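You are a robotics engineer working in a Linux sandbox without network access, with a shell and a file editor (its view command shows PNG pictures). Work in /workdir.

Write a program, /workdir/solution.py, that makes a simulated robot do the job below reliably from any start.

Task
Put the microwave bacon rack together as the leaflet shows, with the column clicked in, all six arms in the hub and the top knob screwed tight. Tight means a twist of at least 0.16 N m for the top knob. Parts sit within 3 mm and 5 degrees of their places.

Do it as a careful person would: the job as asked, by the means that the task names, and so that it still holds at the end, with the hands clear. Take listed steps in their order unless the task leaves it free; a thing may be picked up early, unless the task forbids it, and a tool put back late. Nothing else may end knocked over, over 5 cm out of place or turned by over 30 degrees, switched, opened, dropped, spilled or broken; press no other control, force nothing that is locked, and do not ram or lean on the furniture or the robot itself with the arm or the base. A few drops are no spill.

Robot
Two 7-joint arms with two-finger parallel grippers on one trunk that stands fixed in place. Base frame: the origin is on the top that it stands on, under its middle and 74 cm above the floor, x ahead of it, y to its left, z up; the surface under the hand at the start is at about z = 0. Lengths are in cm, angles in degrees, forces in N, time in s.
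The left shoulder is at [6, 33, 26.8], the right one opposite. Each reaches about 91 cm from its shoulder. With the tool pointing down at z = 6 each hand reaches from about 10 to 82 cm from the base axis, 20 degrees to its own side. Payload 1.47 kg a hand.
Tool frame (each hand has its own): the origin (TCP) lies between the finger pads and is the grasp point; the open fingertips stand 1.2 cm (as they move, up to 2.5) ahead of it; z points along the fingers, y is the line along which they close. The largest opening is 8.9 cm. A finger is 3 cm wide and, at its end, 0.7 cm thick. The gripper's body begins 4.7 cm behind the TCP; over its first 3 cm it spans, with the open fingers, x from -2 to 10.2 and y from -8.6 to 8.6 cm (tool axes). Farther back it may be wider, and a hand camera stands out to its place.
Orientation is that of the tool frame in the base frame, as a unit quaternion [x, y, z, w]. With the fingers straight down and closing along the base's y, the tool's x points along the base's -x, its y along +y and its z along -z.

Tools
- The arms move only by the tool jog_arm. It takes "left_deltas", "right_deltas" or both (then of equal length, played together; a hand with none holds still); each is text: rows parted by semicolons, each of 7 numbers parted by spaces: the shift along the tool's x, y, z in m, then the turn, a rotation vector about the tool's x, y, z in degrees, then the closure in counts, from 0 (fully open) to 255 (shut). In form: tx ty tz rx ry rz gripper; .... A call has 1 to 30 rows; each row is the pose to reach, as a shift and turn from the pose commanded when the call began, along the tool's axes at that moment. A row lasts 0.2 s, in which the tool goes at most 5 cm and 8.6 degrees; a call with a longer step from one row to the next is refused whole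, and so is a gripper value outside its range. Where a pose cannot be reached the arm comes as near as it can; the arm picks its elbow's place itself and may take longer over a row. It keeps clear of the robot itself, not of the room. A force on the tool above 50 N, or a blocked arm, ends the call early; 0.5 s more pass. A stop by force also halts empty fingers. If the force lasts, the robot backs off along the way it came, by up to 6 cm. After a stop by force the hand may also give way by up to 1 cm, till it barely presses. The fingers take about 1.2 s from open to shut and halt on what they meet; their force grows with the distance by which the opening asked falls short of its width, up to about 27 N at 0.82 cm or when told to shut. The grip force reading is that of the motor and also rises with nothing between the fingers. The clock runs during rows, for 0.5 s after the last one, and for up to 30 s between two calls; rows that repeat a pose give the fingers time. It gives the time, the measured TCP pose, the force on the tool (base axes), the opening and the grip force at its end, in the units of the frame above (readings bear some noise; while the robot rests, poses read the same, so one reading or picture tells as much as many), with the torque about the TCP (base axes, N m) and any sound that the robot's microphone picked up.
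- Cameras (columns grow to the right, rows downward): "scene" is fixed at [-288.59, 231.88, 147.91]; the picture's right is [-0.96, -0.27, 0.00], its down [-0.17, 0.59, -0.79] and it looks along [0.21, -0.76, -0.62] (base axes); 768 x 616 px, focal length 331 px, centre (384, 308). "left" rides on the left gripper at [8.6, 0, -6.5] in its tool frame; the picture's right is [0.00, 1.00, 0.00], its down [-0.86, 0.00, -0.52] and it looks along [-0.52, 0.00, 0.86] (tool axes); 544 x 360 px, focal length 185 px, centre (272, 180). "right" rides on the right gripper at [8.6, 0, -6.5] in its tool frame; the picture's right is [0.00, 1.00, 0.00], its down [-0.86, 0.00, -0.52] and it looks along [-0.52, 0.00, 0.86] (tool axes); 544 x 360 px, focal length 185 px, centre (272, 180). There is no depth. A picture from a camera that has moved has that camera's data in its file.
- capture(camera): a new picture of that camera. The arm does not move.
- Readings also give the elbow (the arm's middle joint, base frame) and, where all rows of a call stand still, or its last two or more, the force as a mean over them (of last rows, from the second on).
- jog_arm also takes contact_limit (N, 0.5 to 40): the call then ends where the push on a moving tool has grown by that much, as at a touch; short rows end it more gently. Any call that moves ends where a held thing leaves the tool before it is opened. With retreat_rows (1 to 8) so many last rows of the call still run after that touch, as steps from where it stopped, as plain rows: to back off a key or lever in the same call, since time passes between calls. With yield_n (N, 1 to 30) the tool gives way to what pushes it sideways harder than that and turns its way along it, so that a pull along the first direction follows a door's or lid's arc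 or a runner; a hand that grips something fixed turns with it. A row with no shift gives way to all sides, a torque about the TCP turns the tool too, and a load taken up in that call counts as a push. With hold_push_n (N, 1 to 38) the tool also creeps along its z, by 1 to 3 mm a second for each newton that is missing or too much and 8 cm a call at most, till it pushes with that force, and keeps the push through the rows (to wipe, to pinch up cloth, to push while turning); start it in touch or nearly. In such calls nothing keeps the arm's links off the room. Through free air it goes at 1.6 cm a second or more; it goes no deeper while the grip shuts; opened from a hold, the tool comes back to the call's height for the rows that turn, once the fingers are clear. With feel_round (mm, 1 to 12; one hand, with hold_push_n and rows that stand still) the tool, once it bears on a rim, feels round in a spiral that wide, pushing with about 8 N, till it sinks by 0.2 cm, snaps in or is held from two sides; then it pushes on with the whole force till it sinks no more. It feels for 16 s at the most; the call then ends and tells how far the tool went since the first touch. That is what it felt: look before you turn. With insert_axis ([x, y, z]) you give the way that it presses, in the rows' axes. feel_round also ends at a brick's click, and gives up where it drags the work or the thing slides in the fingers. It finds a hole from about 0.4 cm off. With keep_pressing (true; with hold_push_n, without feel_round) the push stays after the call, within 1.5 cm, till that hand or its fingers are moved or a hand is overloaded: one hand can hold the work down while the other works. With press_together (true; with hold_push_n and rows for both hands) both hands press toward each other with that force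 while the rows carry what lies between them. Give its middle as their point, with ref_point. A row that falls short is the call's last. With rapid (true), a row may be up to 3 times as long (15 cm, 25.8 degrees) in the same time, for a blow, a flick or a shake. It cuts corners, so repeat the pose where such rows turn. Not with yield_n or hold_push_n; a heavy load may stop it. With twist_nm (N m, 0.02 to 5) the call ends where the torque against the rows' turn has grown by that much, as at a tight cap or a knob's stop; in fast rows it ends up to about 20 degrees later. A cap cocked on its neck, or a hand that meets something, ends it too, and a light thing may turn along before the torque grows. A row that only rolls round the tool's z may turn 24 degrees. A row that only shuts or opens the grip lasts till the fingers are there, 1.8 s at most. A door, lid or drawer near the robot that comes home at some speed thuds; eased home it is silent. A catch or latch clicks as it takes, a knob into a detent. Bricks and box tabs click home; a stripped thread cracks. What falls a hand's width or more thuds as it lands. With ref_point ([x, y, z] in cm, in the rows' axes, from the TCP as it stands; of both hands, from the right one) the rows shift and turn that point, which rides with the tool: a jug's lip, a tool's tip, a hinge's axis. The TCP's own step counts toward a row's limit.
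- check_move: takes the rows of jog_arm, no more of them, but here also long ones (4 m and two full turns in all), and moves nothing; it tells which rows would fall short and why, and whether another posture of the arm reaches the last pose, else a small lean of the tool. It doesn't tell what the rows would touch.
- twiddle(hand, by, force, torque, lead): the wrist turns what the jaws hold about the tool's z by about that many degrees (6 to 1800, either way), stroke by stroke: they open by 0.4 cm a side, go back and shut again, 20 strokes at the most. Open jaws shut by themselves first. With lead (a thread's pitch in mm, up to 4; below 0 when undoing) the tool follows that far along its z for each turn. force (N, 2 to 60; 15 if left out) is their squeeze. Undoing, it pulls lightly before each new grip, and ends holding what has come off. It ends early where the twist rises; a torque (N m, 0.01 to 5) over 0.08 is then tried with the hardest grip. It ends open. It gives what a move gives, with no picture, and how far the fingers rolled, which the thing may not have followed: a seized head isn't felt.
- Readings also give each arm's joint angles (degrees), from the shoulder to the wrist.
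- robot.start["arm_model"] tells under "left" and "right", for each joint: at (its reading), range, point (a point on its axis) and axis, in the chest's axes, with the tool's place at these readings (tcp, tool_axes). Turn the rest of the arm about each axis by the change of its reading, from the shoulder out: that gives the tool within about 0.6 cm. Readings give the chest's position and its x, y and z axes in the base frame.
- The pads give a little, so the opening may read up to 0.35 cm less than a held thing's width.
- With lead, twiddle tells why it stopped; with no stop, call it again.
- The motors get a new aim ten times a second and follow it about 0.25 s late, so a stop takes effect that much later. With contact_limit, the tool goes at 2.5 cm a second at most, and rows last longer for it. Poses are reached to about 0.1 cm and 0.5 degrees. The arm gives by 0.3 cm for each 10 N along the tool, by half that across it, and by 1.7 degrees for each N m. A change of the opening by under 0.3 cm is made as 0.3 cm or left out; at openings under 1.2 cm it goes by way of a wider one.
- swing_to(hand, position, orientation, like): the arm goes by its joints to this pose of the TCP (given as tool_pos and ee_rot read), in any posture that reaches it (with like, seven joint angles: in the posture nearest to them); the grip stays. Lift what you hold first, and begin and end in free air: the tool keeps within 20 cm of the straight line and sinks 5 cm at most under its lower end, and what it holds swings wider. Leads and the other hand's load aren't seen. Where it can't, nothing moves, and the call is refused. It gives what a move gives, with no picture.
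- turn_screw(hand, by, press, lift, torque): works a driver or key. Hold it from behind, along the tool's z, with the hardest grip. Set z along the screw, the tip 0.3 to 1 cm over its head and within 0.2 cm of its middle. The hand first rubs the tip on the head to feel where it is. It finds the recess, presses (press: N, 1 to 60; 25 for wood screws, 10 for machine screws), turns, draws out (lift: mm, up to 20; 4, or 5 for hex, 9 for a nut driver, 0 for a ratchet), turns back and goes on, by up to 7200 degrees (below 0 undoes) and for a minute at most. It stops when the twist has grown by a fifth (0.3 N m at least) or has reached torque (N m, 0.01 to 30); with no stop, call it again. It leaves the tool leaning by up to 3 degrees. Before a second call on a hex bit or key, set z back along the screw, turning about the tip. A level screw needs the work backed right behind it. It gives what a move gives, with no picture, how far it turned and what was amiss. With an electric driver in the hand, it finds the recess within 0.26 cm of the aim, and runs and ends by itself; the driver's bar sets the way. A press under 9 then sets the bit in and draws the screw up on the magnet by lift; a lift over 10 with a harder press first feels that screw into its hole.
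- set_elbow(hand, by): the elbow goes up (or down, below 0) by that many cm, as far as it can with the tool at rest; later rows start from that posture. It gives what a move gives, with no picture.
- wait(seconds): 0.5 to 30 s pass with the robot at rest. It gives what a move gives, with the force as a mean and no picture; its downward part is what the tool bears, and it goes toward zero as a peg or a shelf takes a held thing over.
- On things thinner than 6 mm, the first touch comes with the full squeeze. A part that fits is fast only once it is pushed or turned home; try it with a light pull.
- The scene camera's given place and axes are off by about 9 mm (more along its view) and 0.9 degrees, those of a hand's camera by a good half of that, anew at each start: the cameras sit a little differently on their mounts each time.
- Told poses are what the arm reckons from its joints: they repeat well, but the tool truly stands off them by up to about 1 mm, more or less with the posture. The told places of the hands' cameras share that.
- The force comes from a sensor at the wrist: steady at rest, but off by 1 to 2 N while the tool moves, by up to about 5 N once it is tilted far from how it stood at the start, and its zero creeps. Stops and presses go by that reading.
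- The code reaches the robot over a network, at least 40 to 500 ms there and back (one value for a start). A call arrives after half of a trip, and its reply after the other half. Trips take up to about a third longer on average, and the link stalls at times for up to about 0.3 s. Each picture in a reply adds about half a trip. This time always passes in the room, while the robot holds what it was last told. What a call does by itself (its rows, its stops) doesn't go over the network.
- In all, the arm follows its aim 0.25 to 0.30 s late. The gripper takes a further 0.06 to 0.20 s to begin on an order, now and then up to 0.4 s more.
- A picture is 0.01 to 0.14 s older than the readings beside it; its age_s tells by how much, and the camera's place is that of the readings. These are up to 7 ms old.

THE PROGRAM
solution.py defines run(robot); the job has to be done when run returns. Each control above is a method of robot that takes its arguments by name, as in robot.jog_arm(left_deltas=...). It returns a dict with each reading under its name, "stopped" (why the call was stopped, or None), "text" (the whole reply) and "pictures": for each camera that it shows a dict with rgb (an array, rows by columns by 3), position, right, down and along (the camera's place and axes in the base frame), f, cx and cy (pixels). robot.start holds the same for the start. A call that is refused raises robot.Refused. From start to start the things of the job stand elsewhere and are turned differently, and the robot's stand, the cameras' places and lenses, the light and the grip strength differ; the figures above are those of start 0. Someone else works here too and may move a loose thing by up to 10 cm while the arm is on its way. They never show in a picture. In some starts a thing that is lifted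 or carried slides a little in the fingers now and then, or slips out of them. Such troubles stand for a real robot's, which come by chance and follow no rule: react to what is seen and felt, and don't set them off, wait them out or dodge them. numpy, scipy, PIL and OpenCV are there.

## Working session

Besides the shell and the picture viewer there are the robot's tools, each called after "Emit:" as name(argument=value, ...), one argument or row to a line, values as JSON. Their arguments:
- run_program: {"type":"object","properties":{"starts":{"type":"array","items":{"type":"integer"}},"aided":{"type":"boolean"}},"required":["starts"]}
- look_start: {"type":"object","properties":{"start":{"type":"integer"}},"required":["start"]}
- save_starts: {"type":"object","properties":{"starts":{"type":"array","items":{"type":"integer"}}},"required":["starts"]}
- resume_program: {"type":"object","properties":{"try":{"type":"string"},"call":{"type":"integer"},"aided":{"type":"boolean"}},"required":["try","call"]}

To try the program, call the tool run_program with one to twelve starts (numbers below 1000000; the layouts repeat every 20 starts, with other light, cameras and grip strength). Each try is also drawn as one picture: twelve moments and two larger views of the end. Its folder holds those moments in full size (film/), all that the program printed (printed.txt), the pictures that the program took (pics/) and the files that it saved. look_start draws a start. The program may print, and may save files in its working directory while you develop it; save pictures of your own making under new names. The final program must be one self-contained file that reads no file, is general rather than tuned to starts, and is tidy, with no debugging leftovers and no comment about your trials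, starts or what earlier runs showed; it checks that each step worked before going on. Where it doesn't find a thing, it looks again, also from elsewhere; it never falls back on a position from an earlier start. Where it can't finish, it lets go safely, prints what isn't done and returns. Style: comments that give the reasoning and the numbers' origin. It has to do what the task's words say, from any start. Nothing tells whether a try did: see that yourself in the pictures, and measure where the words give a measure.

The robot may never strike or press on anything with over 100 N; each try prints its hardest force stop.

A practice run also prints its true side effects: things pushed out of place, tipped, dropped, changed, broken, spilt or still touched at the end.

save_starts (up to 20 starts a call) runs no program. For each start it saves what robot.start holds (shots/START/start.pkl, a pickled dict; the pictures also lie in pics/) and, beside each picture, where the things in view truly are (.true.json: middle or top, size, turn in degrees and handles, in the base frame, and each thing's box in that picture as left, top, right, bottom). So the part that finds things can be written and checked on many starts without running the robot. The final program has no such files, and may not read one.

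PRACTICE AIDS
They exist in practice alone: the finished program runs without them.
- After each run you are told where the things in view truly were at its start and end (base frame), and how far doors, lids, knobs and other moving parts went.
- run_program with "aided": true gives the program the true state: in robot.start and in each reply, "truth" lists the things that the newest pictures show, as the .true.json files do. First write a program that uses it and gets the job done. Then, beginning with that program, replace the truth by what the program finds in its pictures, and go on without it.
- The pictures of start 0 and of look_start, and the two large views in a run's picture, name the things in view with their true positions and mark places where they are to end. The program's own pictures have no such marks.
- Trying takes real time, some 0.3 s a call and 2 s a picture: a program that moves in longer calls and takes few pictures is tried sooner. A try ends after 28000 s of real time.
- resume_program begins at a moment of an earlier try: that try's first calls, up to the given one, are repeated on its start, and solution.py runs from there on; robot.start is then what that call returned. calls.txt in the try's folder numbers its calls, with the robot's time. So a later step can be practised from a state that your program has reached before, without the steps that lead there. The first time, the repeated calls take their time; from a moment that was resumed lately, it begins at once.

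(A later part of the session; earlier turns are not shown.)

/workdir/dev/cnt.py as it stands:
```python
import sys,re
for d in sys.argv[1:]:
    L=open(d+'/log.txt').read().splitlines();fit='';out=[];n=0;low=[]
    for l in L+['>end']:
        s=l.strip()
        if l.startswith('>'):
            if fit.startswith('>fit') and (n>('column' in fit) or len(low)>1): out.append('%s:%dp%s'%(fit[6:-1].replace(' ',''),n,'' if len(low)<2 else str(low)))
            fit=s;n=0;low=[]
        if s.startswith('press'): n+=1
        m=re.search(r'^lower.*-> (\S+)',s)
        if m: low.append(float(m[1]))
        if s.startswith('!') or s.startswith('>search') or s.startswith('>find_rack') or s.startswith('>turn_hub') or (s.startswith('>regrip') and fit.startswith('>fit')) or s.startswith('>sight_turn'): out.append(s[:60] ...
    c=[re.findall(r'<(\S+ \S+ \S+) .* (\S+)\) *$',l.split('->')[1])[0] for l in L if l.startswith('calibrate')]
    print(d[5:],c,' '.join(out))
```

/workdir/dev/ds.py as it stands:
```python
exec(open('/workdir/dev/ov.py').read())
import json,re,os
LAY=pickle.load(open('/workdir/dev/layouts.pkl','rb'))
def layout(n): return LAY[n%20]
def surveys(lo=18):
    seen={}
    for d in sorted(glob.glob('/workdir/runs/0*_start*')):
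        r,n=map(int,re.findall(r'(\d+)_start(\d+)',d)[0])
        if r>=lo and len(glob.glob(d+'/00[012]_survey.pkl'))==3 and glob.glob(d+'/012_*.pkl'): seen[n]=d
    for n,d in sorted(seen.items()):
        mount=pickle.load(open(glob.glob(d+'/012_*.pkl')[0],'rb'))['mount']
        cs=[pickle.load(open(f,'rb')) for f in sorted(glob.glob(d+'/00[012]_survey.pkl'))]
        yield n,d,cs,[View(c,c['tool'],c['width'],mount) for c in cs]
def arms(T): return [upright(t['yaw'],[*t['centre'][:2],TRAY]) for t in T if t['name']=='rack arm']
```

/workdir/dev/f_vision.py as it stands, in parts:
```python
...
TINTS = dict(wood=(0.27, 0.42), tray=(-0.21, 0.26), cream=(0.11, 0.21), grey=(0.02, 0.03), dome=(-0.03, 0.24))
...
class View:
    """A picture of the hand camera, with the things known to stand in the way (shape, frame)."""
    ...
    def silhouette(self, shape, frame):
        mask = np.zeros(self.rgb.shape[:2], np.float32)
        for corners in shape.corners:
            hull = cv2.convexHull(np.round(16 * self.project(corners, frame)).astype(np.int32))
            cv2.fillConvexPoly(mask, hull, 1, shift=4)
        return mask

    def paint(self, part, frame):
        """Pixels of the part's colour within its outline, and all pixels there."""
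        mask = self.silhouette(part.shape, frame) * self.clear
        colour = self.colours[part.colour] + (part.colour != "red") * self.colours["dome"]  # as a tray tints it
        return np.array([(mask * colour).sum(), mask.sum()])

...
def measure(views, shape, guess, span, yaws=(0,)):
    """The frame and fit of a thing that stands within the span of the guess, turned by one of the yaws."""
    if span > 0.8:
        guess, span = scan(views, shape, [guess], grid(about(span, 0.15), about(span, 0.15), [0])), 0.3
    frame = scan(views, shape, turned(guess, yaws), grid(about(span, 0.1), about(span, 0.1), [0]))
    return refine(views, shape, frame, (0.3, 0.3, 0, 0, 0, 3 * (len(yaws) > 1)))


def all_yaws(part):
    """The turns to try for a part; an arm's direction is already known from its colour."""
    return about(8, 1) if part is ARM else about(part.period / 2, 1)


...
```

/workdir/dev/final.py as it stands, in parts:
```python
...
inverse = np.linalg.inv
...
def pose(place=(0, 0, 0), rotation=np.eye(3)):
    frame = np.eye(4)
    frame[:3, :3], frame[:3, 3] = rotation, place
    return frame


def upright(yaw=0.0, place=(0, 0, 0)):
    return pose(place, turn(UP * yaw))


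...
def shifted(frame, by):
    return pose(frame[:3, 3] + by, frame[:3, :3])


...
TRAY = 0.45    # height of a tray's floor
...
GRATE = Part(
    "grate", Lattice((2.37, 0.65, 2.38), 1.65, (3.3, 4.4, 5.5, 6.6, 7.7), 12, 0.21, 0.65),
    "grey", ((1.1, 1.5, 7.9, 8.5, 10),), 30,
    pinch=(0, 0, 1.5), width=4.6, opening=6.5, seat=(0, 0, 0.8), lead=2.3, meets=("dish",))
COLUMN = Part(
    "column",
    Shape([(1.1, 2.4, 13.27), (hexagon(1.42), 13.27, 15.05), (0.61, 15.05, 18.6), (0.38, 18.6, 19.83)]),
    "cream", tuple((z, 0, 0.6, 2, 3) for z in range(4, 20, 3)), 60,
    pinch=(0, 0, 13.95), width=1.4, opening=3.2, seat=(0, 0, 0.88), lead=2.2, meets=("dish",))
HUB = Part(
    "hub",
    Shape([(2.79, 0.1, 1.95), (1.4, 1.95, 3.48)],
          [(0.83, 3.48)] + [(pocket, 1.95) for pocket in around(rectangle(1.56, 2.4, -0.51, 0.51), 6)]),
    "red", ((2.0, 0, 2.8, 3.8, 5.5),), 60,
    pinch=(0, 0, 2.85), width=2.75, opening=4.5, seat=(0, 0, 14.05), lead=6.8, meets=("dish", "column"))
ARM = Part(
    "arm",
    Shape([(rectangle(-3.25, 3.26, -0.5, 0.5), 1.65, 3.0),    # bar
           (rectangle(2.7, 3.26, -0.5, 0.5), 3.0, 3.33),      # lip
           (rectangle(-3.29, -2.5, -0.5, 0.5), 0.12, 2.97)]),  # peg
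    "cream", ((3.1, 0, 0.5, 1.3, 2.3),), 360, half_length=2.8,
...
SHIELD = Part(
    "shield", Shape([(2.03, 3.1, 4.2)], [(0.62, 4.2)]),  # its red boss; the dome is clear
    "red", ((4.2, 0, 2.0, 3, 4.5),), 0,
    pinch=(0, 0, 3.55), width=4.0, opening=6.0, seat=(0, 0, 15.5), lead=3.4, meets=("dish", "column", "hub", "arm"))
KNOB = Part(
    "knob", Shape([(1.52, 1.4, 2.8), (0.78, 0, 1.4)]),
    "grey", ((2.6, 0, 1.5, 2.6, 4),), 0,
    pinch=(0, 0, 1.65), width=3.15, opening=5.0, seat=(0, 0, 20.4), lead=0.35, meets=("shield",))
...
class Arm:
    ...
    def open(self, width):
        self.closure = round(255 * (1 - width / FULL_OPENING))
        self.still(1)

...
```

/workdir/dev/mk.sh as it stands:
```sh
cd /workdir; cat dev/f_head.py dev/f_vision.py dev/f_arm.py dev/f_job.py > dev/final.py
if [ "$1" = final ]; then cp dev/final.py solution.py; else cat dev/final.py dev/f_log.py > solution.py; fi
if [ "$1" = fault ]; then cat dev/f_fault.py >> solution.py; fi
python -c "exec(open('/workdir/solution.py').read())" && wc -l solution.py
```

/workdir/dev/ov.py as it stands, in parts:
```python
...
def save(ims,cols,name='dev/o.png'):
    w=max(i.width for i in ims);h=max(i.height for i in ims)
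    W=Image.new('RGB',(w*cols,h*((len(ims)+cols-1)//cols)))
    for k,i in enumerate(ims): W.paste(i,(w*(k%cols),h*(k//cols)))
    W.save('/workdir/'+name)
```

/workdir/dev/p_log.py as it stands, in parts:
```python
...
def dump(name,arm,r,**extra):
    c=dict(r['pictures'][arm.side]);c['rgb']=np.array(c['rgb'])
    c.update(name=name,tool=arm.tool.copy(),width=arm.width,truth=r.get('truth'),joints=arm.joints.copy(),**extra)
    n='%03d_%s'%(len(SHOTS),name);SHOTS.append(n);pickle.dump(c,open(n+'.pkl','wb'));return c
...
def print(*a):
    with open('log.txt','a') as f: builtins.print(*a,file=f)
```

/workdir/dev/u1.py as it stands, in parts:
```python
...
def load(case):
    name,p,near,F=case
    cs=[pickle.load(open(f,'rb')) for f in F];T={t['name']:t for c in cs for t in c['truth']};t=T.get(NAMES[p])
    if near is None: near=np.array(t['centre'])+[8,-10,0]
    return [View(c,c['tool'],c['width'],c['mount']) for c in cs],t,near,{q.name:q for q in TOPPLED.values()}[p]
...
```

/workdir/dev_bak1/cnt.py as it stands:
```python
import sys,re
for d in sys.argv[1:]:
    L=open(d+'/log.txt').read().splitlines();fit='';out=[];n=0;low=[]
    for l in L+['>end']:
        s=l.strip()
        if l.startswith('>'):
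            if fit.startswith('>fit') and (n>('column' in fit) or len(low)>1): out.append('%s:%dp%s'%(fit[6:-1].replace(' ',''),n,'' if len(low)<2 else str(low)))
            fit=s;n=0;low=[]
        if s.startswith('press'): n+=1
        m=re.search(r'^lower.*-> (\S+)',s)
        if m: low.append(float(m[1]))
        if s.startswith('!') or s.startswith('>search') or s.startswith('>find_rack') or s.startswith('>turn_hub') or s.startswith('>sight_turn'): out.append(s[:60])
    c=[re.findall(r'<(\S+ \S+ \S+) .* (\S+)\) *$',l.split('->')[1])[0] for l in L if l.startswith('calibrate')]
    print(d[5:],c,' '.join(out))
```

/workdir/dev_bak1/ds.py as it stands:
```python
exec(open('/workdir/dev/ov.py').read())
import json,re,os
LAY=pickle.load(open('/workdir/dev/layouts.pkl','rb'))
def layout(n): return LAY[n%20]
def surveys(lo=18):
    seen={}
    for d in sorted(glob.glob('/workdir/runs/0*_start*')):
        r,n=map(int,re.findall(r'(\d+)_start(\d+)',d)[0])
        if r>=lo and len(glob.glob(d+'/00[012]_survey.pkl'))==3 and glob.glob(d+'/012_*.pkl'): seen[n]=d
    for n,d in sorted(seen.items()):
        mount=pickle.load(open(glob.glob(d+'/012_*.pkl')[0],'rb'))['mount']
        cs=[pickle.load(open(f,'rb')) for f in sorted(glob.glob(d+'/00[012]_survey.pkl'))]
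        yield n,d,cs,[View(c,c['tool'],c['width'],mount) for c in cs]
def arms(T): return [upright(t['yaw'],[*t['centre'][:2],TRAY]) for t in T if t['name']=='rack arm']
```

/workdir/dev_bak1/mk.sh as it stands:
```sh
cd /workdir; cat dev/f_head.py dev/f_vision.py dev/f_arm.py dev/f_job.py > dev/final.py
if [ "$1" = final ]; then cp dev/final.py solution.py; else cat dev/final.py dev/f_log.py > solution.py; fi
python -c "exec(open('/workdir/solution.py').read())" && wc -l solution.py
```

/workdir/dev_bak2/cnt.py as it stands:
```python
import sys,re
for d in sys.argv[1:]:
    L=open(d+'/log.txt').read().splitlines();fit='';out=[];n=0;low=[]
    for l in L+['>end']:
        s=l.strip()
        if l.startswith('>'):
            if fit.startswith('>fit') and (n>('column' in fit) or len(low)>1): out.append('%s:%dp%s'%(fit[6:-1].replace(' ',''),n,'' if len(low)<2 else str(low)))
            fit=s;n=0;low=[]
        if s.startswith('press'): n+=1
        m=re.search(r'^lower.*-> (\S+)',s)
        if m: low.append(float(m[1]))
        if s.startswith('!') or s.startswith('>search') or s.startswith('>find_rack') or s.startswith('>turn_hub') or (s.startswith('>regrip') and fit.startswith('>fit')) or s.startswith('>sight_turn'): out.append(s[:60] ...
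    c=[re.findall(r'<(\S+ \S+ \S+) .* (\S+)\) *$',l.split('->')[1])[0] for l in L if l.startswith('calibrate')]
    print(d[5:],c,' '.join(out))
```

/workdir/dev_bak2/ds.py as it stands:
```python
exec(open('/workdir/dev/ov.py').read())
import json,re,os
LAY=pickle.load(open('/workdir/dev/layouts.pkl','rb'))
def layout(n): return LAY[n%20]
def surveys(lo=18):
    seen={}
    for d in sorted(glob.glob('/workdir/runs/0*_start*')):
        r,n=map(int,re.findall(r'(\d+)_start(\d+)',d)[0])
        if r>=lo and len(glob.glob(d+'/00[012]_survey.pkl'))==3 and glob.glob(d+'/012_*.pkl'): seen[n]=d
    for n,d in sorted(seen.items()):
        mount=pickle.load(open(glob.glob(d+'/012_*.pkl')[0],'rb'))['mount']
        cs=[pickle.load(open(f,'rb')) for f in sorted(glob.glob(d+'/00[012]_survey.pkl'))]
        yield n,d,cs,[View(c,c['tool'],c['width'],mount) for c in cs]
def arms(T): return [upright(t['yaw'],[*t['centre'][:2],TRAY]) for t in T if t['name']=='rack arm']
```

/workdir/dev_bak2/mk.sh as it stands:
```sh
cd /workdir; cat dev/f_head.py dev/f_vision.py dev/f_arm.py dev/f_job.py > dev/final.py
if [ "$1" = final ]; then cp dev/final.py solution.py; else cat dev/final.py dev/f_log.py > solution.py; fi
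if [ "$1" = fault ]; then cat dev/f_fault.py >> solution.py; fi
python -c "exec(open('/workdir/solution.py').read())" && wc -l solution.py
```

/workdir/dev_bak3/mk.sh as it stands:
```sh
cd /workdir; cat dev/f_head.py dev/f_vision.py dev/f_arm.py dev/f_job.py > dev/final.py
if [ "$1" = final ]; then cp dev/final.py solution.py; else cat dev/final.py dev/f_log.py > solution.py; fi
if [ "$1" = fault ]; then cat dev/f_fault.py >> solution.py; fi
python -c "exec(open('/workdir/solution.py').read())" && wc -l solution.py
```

```bash
cd /workdir; sh dev/mk.sh; python -c "
from PIL import Image
import glob
F=sorted(glob.glob('runs/041_start143/pics/*left.png'))
I=[Image.open(F[k]) for k in (56,83,84,113)]
M=Image.new('RGB',(1088,720))
for k,i in enumerate(I): M.paste(i,(544*(k%2),360*(k//2)))
M.save('dev/m0.png')"
```

```text
1483 solution.py
```

View /workdir/dev/m0.png

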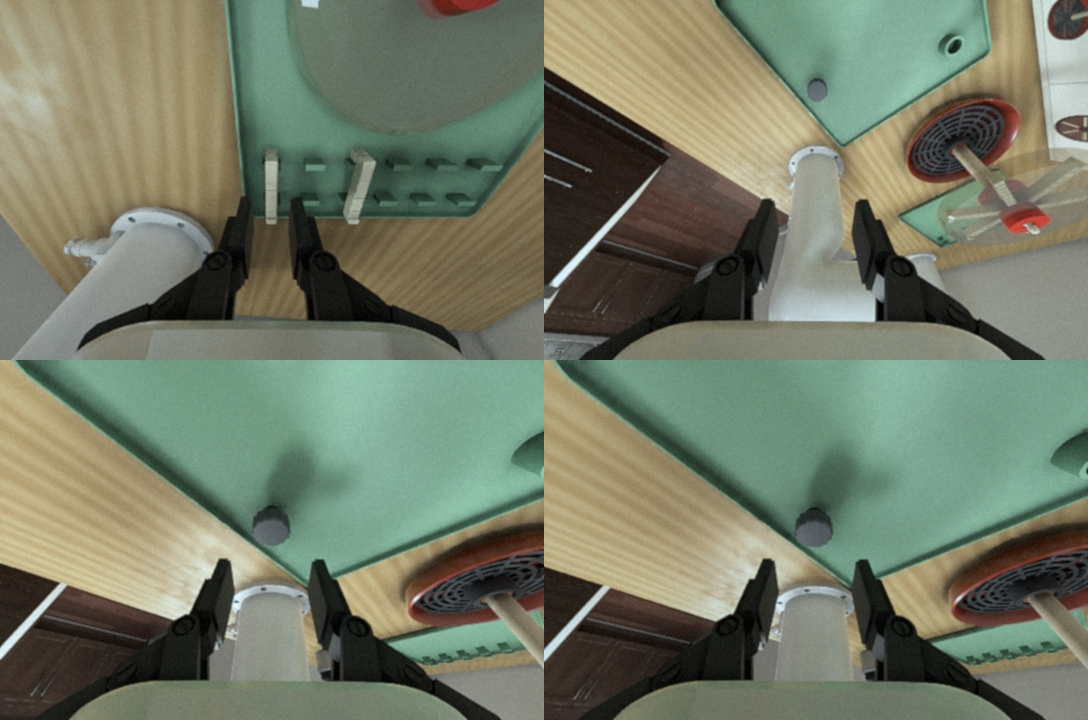

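Emit:
run_program(
  starts=[143,147,149],
  aided=true,
)

```text
start 143: the program ran to its end; ended at 844 s after 531 calls; force stops 0; side effects: none; picture: runs/042_start143/film.png
truly, at the start (base frame, cm): drip dish middle [31.5, 20.4, 1.5], turned -82.0 degrees; round grate middle [30.5, 53.4, 1.6], turned -91.0 degrees; rack hub middle [24.7, 39.5, 2.2], turned -91.0 degrees; rack arm middle [38.2, -17.7, 2.1], turned -82.0 degrees; rack arm middle [34.2, -18.3, 2.1], turned -82.0 degrees; rack arm middle [30.3, -18.9, 2.1], turned -82.0 degrees; rack arm middle [26.3, -19.5, 2.1], turned -82.0 degrees; rack arm middle [22.4, -20.1, 2.1], turned -82.0 degrees; rack arm middle [18.4, -20.7, 2.1], turned -82.0 degrees; splatter shield middle [26.2, -5.0, 2.5], turned -82.0 degrees; rack column middle [35.2, 38.7, 10.4], turned -91.0 degrees; bacon rack leaflet middle [54.9, 23.5, 13.3], turned -87.0 degrees; second bacon rack tray middle [26.9, -9.6, 1.0], turned -82.0 degrees
truly, at the end (base frame, cm): drip dish middle [31.6, 20.4, 1.5], turned -82.0 degrees; round grate middle [31.5, 20.3, 2.0], turned -172.0 degrees; rack hub middle [31.6, 20.4, 15.8], turned -141.0 degrees; rack arm middle [36.2, 18.6, 16.0], turned -22.0 degrees; rack arm middle [27.0, 22.2, 16.0], turned 158.0 degrees; rack arm middle [27.8, 17.3, 16.0], turned -141.0 degrees; rack arm middle [32.4, 15.5, 16.0], turned -81.0 degrees; rack arm middle [35.5, 23.4, 16.0], turned 39.0 degrees; rack arm middle [30.8, 25.2, 16.0], turned 99.0 degrees; splatter shield middle [31.6, 20.3, 17.6], turned -47.0 degrees; rack column middle [31.6, 20.4, 10.8], turned -141.0 degrees; top knob middle [31.6, 20.4, 21.1], turned 165.0 degrees; bacon rack leaflet middle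 [54.9, 23.5, 13.3], turned -87.0 degrees; first bacon rack tray middle [26.8, 48.3, 1.3], turned -91.0 degrees; second bacon rack tray middle [26.9, -9.6, 1.0], turned -82.0 degrees
The rack is together and the knob is tight.
VERDICT gra 0.14/0.0/t0 col 0.00/0.0/t0 hub 0.00/0.0/t0 shi 0.10/0.0/t0 kno 0.00/0.0/t0 | 6 arms off 0.13 tilt 3 | hub yaw [1.0]

start 147: the program ran to its end; ended at 869 s after 535 calls; force stops 0; side effects: none; picture: runs/042_start147/film.png
truly, at the start (base frame, cm): drip dish middle [36.2, 22.7, 1.5], turned -176.0 degrees; round grate middle [34.6, 56.1, 1.6], turned -83.0 degrees; rack hub middle [30.7, 41.5, 2.1], turned -83.0 degrees; rack arm middle [40.2, -18.1, 2.1], turned -103.0 degrees; rack arm middle [36.3, -17.2, 2.1], turned -103.0 degrees; rack arm middle [32.4, -16.3, 2.1], turned -103.0 degrees; rack arm middle [28.5, -15.4, 2.1], turned -103.0 degrees; splatter shield middle [33.7, -1.9, 2.5], turned -103.0 degrees; rack column middle [41.2, 42.1, 10.4], turned -83.0 degrees; bacon rack leaflet middle [60.0, 24.9, 13.3], turned -90.0 degrees; second bacon rack tray middle [32.6, -6.4, 1.0], turned -103.0 degrees; first bacon rack tray middle [31.6, 50.5, 1.3], turned -83.0 degrees
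truly, at the end (base frame, cm): drip dish middle [36.3, 22.7, 1.5], turned -176.0 degrees; round grate middle [36.4, 22.7, 2.0], turned -146.0 degrees; rack hub middle [36.3, 22.7, 15.8], turned -116.0 degrees; rack arm middle [39.1, 18.6, 16.0], turned -56.0 degrees; rack arm middle [34.2, 18.3, 16.0], turned -116.0 degrees; rack arm middle [41.3, 23.1, 16.0], turned 4.0 degrees; rack arm middle [31.4, 22.4, 16.0], turned -176.0 degrees; rack arm middle [33.6, 26.8, 16.0], turned 124.0 degrees; rack arm middle [38.5, 27.2, 16.0], turned 64.0 degrees; splatter shield middle [36.4, 22.7, 17.6], turned -66.0 degrees; rack column middle [36.3, 22.7, 10.8], turned -116.0 degrees; top knob middle [36.3, 22.7, 21.1], turned -171.0 degrees; bacon rack leaflet middle [60.0, 24.9, 13.3], turned -90.0 degrees; first bacon rack tray middle [31.6, 50.5, 1.3], turned -83.0 degrees; second bacon rack tray middle [32.6, -6.4, 1.0], turned -103.0 degrees
The rack is together and the knob is tight.
VERDICT gra 0.10/0.0/t0 col 0.00/0.0/t0 hub 0.00/0.0/t0 shi 0.10/0.0/t0 kno 0.00/0.0/t0 | 6 arms off 0.13 tilt 3 | hub yaw [0.0]

start 149: the program ran to its end; ended at 733 s after 507 calls; force stops 0; side effects: none; picture: runs/042_start149/film.png
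truly, at the start (base frame, cm): drip dish middle [28.2, 19.2, 1.5], turned 0.0 degrees; round grate middle [30.3, 52.0, 1.6], turned -91.0 degrees; rack hub middle [24.4, 38.1, 2.2], turned -91.0 degrees; rack arm middle [38.2, -20.9, 2.1], turned -94.0 degrees; rack arm middle [34.2, -20.6, 2.1], turned -94.0 degrees; rack arm middle [30.2, -20.4, 2.1], turned -94.0 degrees; rack arm middle [26.2, -20.2, 2.1], turned -94.0 degrees; rack arm middle [22.2, -19.9, 2.1], turned -94.0 degrees; splatter shield middle [29.1, -6.0, 2.5], turned -94.0 degrees; rack column middle [34.9, 37.2, 10.4], turned -91.0 degrees; bacon rack leaflet middle [55.3, 22.2, 13.3], turned -86.0 degrees; second bacon rack tray middle [28.8, -10.6, 1.0], turned -94.0 degrees
truly, at the end (base frame, cm): drip dish middle [28.3, 19.2, 1.5], turned 0.0 degrees; round grate middle [28.3, 19.1, 2.0], turned 179.0 degrees; rack hub middle [28.3, 19.1, 15.8], turned -121.0 degrees; rack arm middle [33.3, 19.0, 16.0], turned -1.0 degrees; rack arm middle [23.4, 19.2, 16.0], turned 179.0 degrees; rack arm middle [30.9, 23.4, 16.0], turned 59.0 degrees; rack arm middle [30.8, 14.8, 16.0], turned -61.0 degrees; rack arm middle [25.8, 14.9, 16.0], turned -121.0 degrees; rack arm middle [25.9, 23.4, 16.0], turned 119.0 degrees; splatter shield middle [28.3, 19.2, 17.6], turned -67.0 degrees; rack column middle [28.3, 19.2, 10.8], turned -121.0 degrees; top knob middle [28.3, 19.2, 21.1], turned 162.0 degrees; bacon rack leaflet middle [55.3, 22.2, 13.3], turned -86.0 degrees; first bacon rack tray middle [26.5, 46.8, 1.3], turned -91.0 degrees; second bacon rack tray middle [28.8, -10.6, 1.0], turned -94.0 degrees
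The rack is together and the knob is tight.
VERDICT gra 0.10/0.0/t0 col 0.00/0.0/t0 hub 0.10/0.0/t0 shi 0.00/0.0/t0 kno 0.00/0.0/t0 | 6 arms off 0.22 tilt 3 | hub yaw [-1.0]
```

```bash
cd /workdir; python dev/cnt.py runs/042_start* | cut -c1-900; for n in 143 147 149; do grep -B5 "no longer" runs/042_start$n/log.txt | cut -c1-140; done; awk '/>fit \(knob\)/,/line_up/' runs/042_start143/log.txt | grep "measure\|!" | head -12 | cut -c1-140
```

```text
042_start143 [('0.06 0.54 -0.38', '0.78')] hub:2p arm0:4p[1.67, 1.69, 0.14] arm1:1p[1.68, 0.15] !posture [ 89.   3. -28. 105.   1.  73.  84.] [101.   3. -40 arm5:1p >turn_hub (<26.84 22.01 14.26 y160.0 t3.0>)
042_start147 [('-0.22 0.06 0.41', '0.74')] arm0:1p[1.63, 0.12] arm4:11p[1.71, 1.71, 0.13] >turn_hub (<31.36 22.56 14.26 y-177.4 t3.0>)
042_start149 [('0.35 0.13 -0.04', '0.72')] hub:1p arm0:2p[1.78, 0.28] arm4:6p[1.71, 1.69, 0.15]
  measure <17.61 46.39 0.45 y0.0 t0.0> moved 0.04 0.0 fit 0.81
  measure <17.59 46.41 0.45 y0.0 t0.0> moved 0.02 0.0 fit 0.61
  measure <17.58 46.35 0.45 y0.0 t0.0> moved 0.06 0.0 fit 0.64
  measure <31.44 20.34 0.00 y-21.7 t0.0> moved 0.12 0.0 fit 0.87
  measure <31.44 20.38 0.00 y-21.7 t0.0> moved 0.04 0.0 fit 0.83
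```

```bash
cd /workdir; export OMP_NUM_THREADS=1 OPENBLAS_NUM_THREADS=1
cat > dev/v1.py <<'E'
exec(open('/workdir/dev/ds.py').read())
PARTS={'round grate':GRATE,'rack column':COLUMN,'rack hub':HUB,'rack arm':ARM,'splatter shield':SHIELD,'top knob':KNOB}
out=[]
D=[d for d in sorted(glob.glob('/workdir/runs/0*_start*')) if int(d.split('/')[-1][:3]) in (26,27,28,31,32,37,38,39,40,42)]
for d in D[int(sys.argv[1])::2]:
    for f in sorted(glob.glob(d+'/*_approach.pkl')):
        c=pickle.load(open(f,'rb'))
        if not c['truth']: continue
        T=[t for t in c['truth'] if t['name'] in PARTS and t['centre'][2]<12 and abs(PARTS[t['name']].opening-c['width'])<0.25 and t['tilt']<2]
        if not T: continue
        t=min(T,key=lambda t:np.linalg.norm(np.array(t['centre'][:2])-c['tool'][:2,3]));p=PARTS[t['name']]
        if np.linalg.norm(np.array(t['centre'][:2])-c['tool'][:2,3])>3: continue
        if p is ARM and len(out)%3: pass
        v=View(c,c['tool'],c['width'],c['mount'])
        z={GRATE:1.2,COLUMN:9.95,HUB:1.75,ARM:1.65,SHIELD:2.05,KNOB:1.35}[p];z=TRAY if t['centre'][2]-z>0.22 else 0
        g=upright(t['yaw'],[*t['centre'][:2],z])
        seen,fit=measure([v],p.shape,g,0.4,all_yaws(p)[::2] if p.period else [0]);col,area=v.paint(p,seen)
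        out.append((f,p.name,c['tool'][2,3]>26,fit,col/max(area,1),seen))
pickle.dump(out,open('/tmp/v1_%s.pkl'%sys.argv[1],'wb'))
E
python dev/v1.py 0 & python dev/v1.py 1; wait
python - <<'E'
import pickle,numpy as np
O=pickle.load(open('/tmp/v1_0.pkl','rb'))+pickle.load(open('/tmp/v1_1.pkl','rb'))
for p in ('grate','column','hub','arm','shield','knob'):
    for hi in (True,False):
        S=sorted([o for o in O if o[1]==p and o[2]==hi],key=lambda o:o[3]*o[4])
        if S: print(p,hi,len(S),'median fit %.2f col %.2f'%tuple(np.median([o[3:5] for o in S],0)),'|',' '.join('%s:%.2fx%.2f'%(o[0].split('runs/')[1].replace('_start','s').replace('_approach.pkl',''),o[3],o[4]) for o in S[:4]))
E
```

```text
grate True 72 median fit 0.89 col 0.86 | 042s147/008:0.76x0.81 042s149/008:0.76x0.86 039s120/008:0.86x0.76 040s120/008:0.87x0.76
grate False 73 median fit 0.81 col 0.78 | 032s79/009:0.44x0.82 039s131/009:0.51x0.79 039s120/009:0.58x0.76 037s15/009:0.75x0.60
column True 72 median fit 0.85 col 0.94 | 040s129/031:0.75x0.75 039s131/042:0.65x0.97 040s133/039:0.68x0.95 040s120/039:0.69x0.96
column False 74 median fit 0.85 col 0.93 | 040s126/023:0.52x0.85 040s126/024:0.65x0.92 039s131/043:0.65x0.95 039s130/051:0.75x0.86
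hub True 79 median fit 0.89 col 0.85 | 042s147/023:0.65x0.85 042s149/023:0.67x0.86 032s87/023:0.77x0.84 032s69/023:0.75x0.86
hub False 76 median fit 0.87 col 0.92 | 042s149/024:0.65x0.91 042s147/024:0.67x0.92 039s131/049:0.73x0.92 028s59/024:0.74x0.91
arm True 376 median fit 0.97 col 0.99 | 028s56/044:0.93x0.69 039s131/054:0.70x0.97 031s71/038:0.77x0.99 039s131/074:0.81x1.00
arm False 417 median fit 0.96 col 0.99 | 042s149/030:0.77x0.99 032s69/060:0.77x0.99 042s149/044:0.79x1.00 040s129/064:0.82x0.97
shield True 66 median fit 0.96 col 0.85 | 042s147/072:0.87x0.84 032s87/069:0.89x0.85 038s101/068:0.90x0.84 040s129/084:0.88x0.85
shield False 66 median fit 0.97 col 0.94 | 031s72/069:0.91x0.94 032s89/077:0.92x0.94 031s81/070:0.92x0.94 031s71/078:0.96x0.91
knob True 64 median fit 0.83 col 0.89 | 040s126/080:0.68x0.91 031s75/073:0.71x0.94 040s120/095:0.77x0.86 028s66/077:0.76x0.88
knob False 64 median fit 0.64 col 0.91 | 039s131/103:0.50x0.91 038s112/075:0.54x0.89 040s126/081:0.52x0.95 031s72/075:0.58x0.87
```

```bash
cd /workdir; export OMP_NUM_THREADS=1 OPENBLAS_NUM_THREADS=1
cat > dev/v2.py <<'E'
exec(open('/workdir/dev/ds.py').read())
from PIL import Image
cam=lambda c:pose(c['position'],np.array([c['right'],c['down'],c['along']]).T)
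def pics(run,ref):
    r=pickle.load(open(glob.glob(ref+'/020_*.pkl')[0],'rb'));told=inverse(r['tool'])@cam(r)
    F=sorted(glob.glob(run+'/pics/*left.png'))
    def get(k,width):
        c=json.load(open(F[k][:-3]+'json'));c['rgb']=np.array(Image.open(F[k]).convert('RGB'))
        return View(c,cam(c)@inverse(told),width,r['mount'])
    return get
if __name__=='__main__':
  get=pics('/workdir/runs/041_start143','/workdir/runs/042_start143')
  for k,p,g in ((56,ARM,upright(-82,[18.4,-20.7,TRAY])),(56,ARM,upright(98,[18.4,-20.7,TRAY])),(83,KNOB,upright(0,[17.6,46.4,TRAY])),(84,KNOB,upright(0,[17.6,46.4,TRAY])),(97,KNOB,upright(0,[17.6,46.4,TRAY])),(113,KNOB,upright(0,[17.6,46.4,TRAY]))):
    v=get(k,p.opening)
    for span in (0.4,3):
      res=[]
      for dx,dy in ((0,0),(.04,.06),(.08,-.03),(-.05,.07),(0.11,0.1)):
        s,fit=measure([v],p.shape,shifted(g,[dx,dy,0]),span,all_yaws(p));c,a=v.paint(p,s);res.append('%s %.2fx%.2f'%((s-g)[:2,3].round(1),fit,c/a))
      print(k,p.name,span,' | '.join(res))
E
python dev/v2.py
```

```text
56 arm 0.4 [0.1 0. ] 0.93x0.23 | [0.1 0. ] 0.93x0.23 | [0.1 0. ] 0.93x0.23 | [0.1 0. ] 0.93x0.23 | [0.1 0. ] 0.93x0.23
56 arm 3 [0.1 0. ] 0.93x0.23 | [0.1 0. ] 0.93x0.23 | [0.1 0. ] 0.93x0.23 | [0.1 0. ] 0.93x0.23 | [0.1 0. ] 0.93x0.23
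56 arm 0.4 [0.1 0.3] 0.81x0.21 | [0.1 0.3] 0.81x0.21 | [0.1 0.3] 0.81x0.21 | [0.1 0.3] 0.82x0.21 | [0.1 0.3] 0.82x0.21
56 arm 3 [0.1 0.2] 0.81x0.22 | [0.1 0.3] 0.81x0.21 | [0.1 0.3] 0.82x0.21 | [0.1 0.2] 0.79x0.22 | [0.1 0.2] 0.80x0.22
83 knob 0.4 [ 0.2 -0. ] 0.89x0.90 | [ 0.2 -0. ] 0.89x0.90 | [ 0.2 -0. ] 0.89x0.90 | [ 0.2 -0. ] 0.89x0.90 | [ 0.2 -0. ] 0.88x0.90
83 knob 3 [ 0.2 -0. ] 0.89x0.90 | [ 0.2 -0. ] 0.89x0.90 | [ 0.2 -0. ] 0.89x0.90 | [ 0.2 -0. ] 0.89x0.90 | [ 0.2 -0. ] 0.89x0.90
84 knob 0.4 [ 0.1 -0. ] 0.65x0.17 | [ 0.2 -0. ] 0.65x0.17 | [ 0.1 -0. ] 0.65x0.17 | [ 0.2 -0. ] 0.64x0.17 | [ 0.1 -0. ] 0.65x0.17
84 knob 3 [ 0.2 -0. ] 0.65x0.17 | [ 0.2 -0. ] 0.64x0.17 | [ 0.1 -0. ] 0.65x0.17 | [ 0.1 -0. ] 0.65x0.17 | [ 0.2 -0. ] 0.66x0.17
97 knob 0.4 [0.1 0. ] 0.63x0.23 | [0.1 0. ] 0.62x0.23 | [0.1 0. ] 0.64x0.23 | [0.1 0. ] 0.63x0.23 | [0.1 0. ] 0.63x0.22
97 knob 3 [0.1 0. ] 0.63x0.23 | [0.1 0. ] 0.63x0.23 | [0.1 0. ] 0.64x0.23 | [0.1 0. ] 0.62x0.23 | [0.1 0. ] 0.62x0.23
113 knob 0.4 [0.1 0. ] 0.59x0.91 | [0.1 0. ] 0.59x0.91 | [0.1 0. ] 0.59x0.91 | [0.1 0. ] 0.59x0.91 | [0.1 0. ] 0.59x0.91
113 knob 3 [0.1 0. ] 0.59x0.91 | [0.1 0. ] 0.59x0.91 | [0.1 0. ] 0.59x0.91 | [0.1 0. ] 0.59x0.91 | [0.1 0. ] 0.59x0.91
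```

```bash
cd /workdir; export OMP_NUM_THREADS=1 OPENBLAS_NUM_THREADS=1
cat > dev/v3.py <<'E'
exec(open('/workdir/dev/v2.py').read().split('if __name__')[0])
def tint_of(rgb):
    red, green, blue = np.moveaxis(np.log(rgb + 5) + 0.28 * (rgb / 255) ** 3, 2, 0)
    return np.dstack([red - green, green - blue])
def cast(rgb,say=False):
    tint=tint_of(rgb);tot=np.zeros(2)
    for radius in (0.14, 0.14, 0.11, 0.08):
        offsets = [tint[::2, ::2] - TINTS[name] for name in ("wood", "tray")]
        casts = [offset[np.linalg.norm(offset, axis=2) < radius] for offset in offsets]
        d=np.mean([np.median(c, 0) for c in casts if len(c) > 700] or [0], 0);tint=tint-d;tot=tot+d
        if say: print('    ',[(len(c),np.median(c,0).round(3)) for c in casts if len(c)])
    return tot
if __name__=='__main__':
  get=pics('/workdir/runs/041_start143','/workdir/runs/042_start143')
  for k,p,g in ((55,ARM,upright(-82,[18.5,-20.7,TRAY])),(56,ARM,upright(-82,[18.5,-20.7,TRAY])),(71,ARM,upright(-82,[18.5,-20.7,TRAY])),(83,KNOB,upright(0,[17.75,46.4,TRAY])),(84,KNOB,upright(0,[17.75,46.4,TRAY])),(97,KNOB,upright(0,[17.75,46.4,TRAY])),(113,KNOB,upright(0,[17.75,46.4,TRAY]))):
    v=get(k,p.opening);m=v.silhouette(p.shape,g)*v.clear>0
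    print(k,'cast',cast(v.rgb,k in(56,84,113)).round(3),'part tint',np.median(tint_of(v.rgb)[m],0).round(3),'rgb',np.median(v.rgb[m],0).round(),'known',TINTS[p.colour])
  print(' '.join('%d:%d,%d'%(k,*(100*cast(get(k,3).rgb)).round()) for k in range(0,120,2)))
E
python dev/v3.py
```

```text
55 cast [-0.14 -0.08] part tint [-0.09  0.12] rgb [183. 194. 178.] known (0.11, 0.21)
     [(685, array([-0.12, -0.06])), (4560, array([ 0.06, -0.1 ]))]
     [(1, array([ 0.04, -0.12])), (11901, array([ 0.03, -0.02]))]
     [(1, array([ 0.01, -0.1 ])), (12361, array([ 0.01, -0.  ]))]
     [(9584, array([-0.02,  0.  ]))]
56 cast [ 0.09 -0.12] part tint [-0.05  0.12] rgb [147. 152. 137.] known (0.11, 0.21)
71 cast [-0.15 -0.09] part tint [-0.07  0.12] rgb [169. 176. 159.] known (0.11, 0.21)
83 cast [-0.14 -0.1 ] part tint [-0.12 -0.04] rgb [ 96. 108. 113.] known (0.02, 0.03)
     [(416, array([-0.11, -0.06])), (3941, array([ 0.03, -0.07]))]
     [(334, array([-0.04, -0.03])), (6631, array([ 0.08, -0.02]))]
     [(187, array([0.04, 0.02])), (7781, array([ 0.03, -0.01]))]
     [(109, array([0.02, 0.03])), (6546, array([ 0., -0.]))]
84 cast [ 0.14 -0.1 ] part tint [-0.11 -0.02] rgb [84. 94. 96.] known (0.02, 0.03)
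97 cast [ 0.13 -0.09] part tint [-0.11 -0.02] rgb [82. 91. 95.] known (0.02, 0.03)
     [(275, array([-0.06, -0.07])), (4424, array([ 0.01, -0.07]))]
     [(905, array([-0.12, -0.02])), (13006, array([-0.12, -0.02]))]
     [(8925, array([-0.05, -0.02])), (20014, array([-0.02, -0.01]))]
     [(8816, array([-0.01, -0.01])), (19486, array([0.01, 0.01]))]
113 cast [-0.14 -0.1 ] part tint [-0.12 -0.02] rgb [80. 88. 92.] known (0.02, 0.03)
0:4,-10 2:-14,-9 4:3,-10 6:4,-9 8:4,-10 10:-15,-10 12:4,-10 14:4,-10 16:4,-10 18:-15,-8 20:-15,-9 22:-16,-9 24:-15,-9 26:-15,-10 28:4,-10 30:-13,-9 32:-13,-8 34:-15,-8 36:-14,-9 38:7,-11 40:4,-9 42:-14,-9 44:-15,-9 46:-15,-9 48:-15,-8 50:-13,-8 52:-14,-10 54:4,-9 56:9,-12 58:-15,-9 60:-14,-9 62:-15,-9 64:0,0 66:-15,-8 68:-15,-9 70:-14,-8 72:7,-12 74:17,-19 76:4,-9 78:-14,-9 80:3,-10 82:-16,-9 84:14,-10 86:-15,-9 88:-15,-9 90:-14,-9 92:-14,-10 94:-15,-9 96:-14,-10 98:-15,-9 100:-14,-8 102:-15,-9 104:-15,-9 106:-14,-9 108:-14,-9 110:-15,-9 112:-14,-11 114:-15,-10 116:-16,-9 118:-16,-9
```

```bash
cd /workdir; export OMP_NUM_THREADS=1 OPENBLAS_NUM_THREADS=1
cat > dev/v4.py <<'E'
exec(open('/workdir/dev/v3.py').read().split('if __name__==\'__main__\':\n  get')[0].replace("exec(open('/workdir/dev/v2.py').read().split('if __name__')[0])","exec(open('/workdir/dev/v2.py').read().split('if __'+'name__')[0])"))
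def counts(rgb):
    t=tint_of(rgb).reshape(-1,2);return np.histogram2d(*t.T,bins=np.arange(-1.005,1.01,0.01))[0]
def gcast(H):
    H=cv2.GaussianBlur(H,(0,0),3);s=1
    for n in('wood','tray'):
        a,b=np.round(100*np.array(TINTS[n])).astype(int)+100;s=s*H[a-40:a+41,b-40:b+41]
    i=np.unravel_index(s.argmax(),s.shape);far=np.hypot(*(np.indices(s.shape)-np.array(i)[:,None,None]))>10
    return (np.array(i)-40)/100,s[far].max()/s.max()
if __name__=='__main__':
  seen={}
  for d in sorted(glob.glob('/workdir/runs/0*_start*')):
    r,n=map(int,re.findall(r'(\d+)_start(\d+)',d)[0])
    if r>=22 and len(glob.glob(d+'/pics/*left.png'))>60: seen[n]=d
  R=[]
  for n,d in sorted(seen.items()):
    F=sorted(glob.glob(d+'/pics/*left.png'))[1:];I=[cv2.GaussianBlur(np.array(Image.open(f).convert('RGB'),np.float32),(0,0),0.6) for f in F[:3]+F[3::4]]
    Hs=np.cumsum([counts(i) for i in I],0);G=[gcast(h) for h in Hs];C=np.array([cast(i) for i in I]);med=np.median(C,0)
    R.append((n,G[-1][0],med,max(np.abs(g[0]-G[-1][0]).max() for g in G),max(g[1] for g in G),(np.abs(C-G[-1][0]).max(1)>0.05).mean()))
  print(len(R),'global-median: mean',np.mean([r[1]-r[2] for r in R],0),'max',np.abs([r[1]-r[2] for r in R]).max(0),'drift max %.2f'%max(r[3] for r in R),'rival max %.2f'%max(r[4] for r in R))
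  print('casts sd',np.std([r[1] for r in R],0),'min',np.min([r[1] for r in R],0),'max',np.max([r[1] for r in R],0))
  for r in sorted(R,key=lambda r:-r[5])[:6]: print(r[0],r[1],r[2].round(2),'%.2f %.2f bad share %.2f'%r[3:])
E
python dev/v4.py
```

```text
114 global-median: mean [ 0. -0.] max [0.01 0.02] drift max 0.03 rival max 0.42
casts sd [0.04 0.04] min [-0.15 -0.13] max [0.07 0.07]
143 [-0.15 -0.09] [-0.14 -0.09] 0.00 0.01 bad share 0.29
43 [-0.03 -0.03] [-0.03 -0.01] 0.03 0.42 bad share 0.22
30 [0.03 0.06] [0.03 0.06] 0.01 0.03 bad share 0.05
85 [-0.01  0.05] [-0.02  0.07] 0.01 0.19 bad share 0.04
1 [-0.05 -0.05] [-0.05 -0.05] 0.01 0.01 bad share 0.00
2 [-0.01 -0.02] [-0.01 -0.02] 0.00 0.01 bad share 0.00
```

Emit:
save_starts(
  starts=[200,201,202,203,204,205,206,207,208,209,210,211,212,213,214,215,216,217,218,219],
)

```text
shots/200: start.pkl, pics/000_scene.true.json, pics/000_right.true.json, pics/000_left.true.json
shots/201: start.pkl, pics/000_scene.true.json, pics/000_right.true.json, pics/000_left.true.json
shots/202: start.pkl, pics/000_scene.true.json, pics/000_right.true.json, pics/000_left.true.json
shots/203: start.pkl, pics/000_scene.true.json, pics/000_right.true.json, pics/000_left.true.json
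shots/204: start.pkl, pics/000_scene.true.json, pics/000_right.true.json, pics/000_left.true.json
shots/205: start.pkl, pics/000_scene.true.json, pics/000_right.true.json, pics/000_left.true.json
shots/206: start.pkl, pics/000_scene.true.json, pics/000_right.true.json, pics/000_left.true.json
shots/207: start.pkl, pics/000_scene.true.json, pics/000_right.true.json, pics/000_left.true.json
shots/208: start.pkl, pics/000_scene.true.json, pics/000_right.true.json, pics/000_left.true.json
shots/209: start.pkl, pics/000_scene.true.json, pics/000_right.true.json, pics/000_left.true.json
shots/210: start.pkl, pics/000_scene.true.json, pics/000_right.true.json, pics/000_left.true.json
shots/211: start.pkl, pics/000_scene.true.json, pics/000_right.true.json, pics/000_left.true.json
shots/212: start.pkl, pics/000_scene.true.json, pics/000_right.true.json, pics/000_left.true.json
shots/213: start.pkl, pics/000_scene.true.json, pics/000_right.true.json, pics/000_left.true.json
shots/214: start.pkl, pics/000_scene.true.json, pics/000_right.true.json, pics/000_left.true.json
shots/215: start.pkl, pics/000_scene.true.json, pics/000_right.true.json, pics/000_left.true.json
shots/216: start.pkl, pics/000_scene.true.json, pics/000_right.true.json, pics/000_left.true.json
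shots/217: start.pkl, pics/000_scene.true.json, pics/000_right.true.json, pics/000_left.true.json
shots/218: start.pkl, pics/000_scene.true.json, pics/000_right.true.json, pics/000_left.true.json
shots/219: start.pkl, pics/000_scene.true.json, pics/000_right.true.json, pics/000_left.true.json
```

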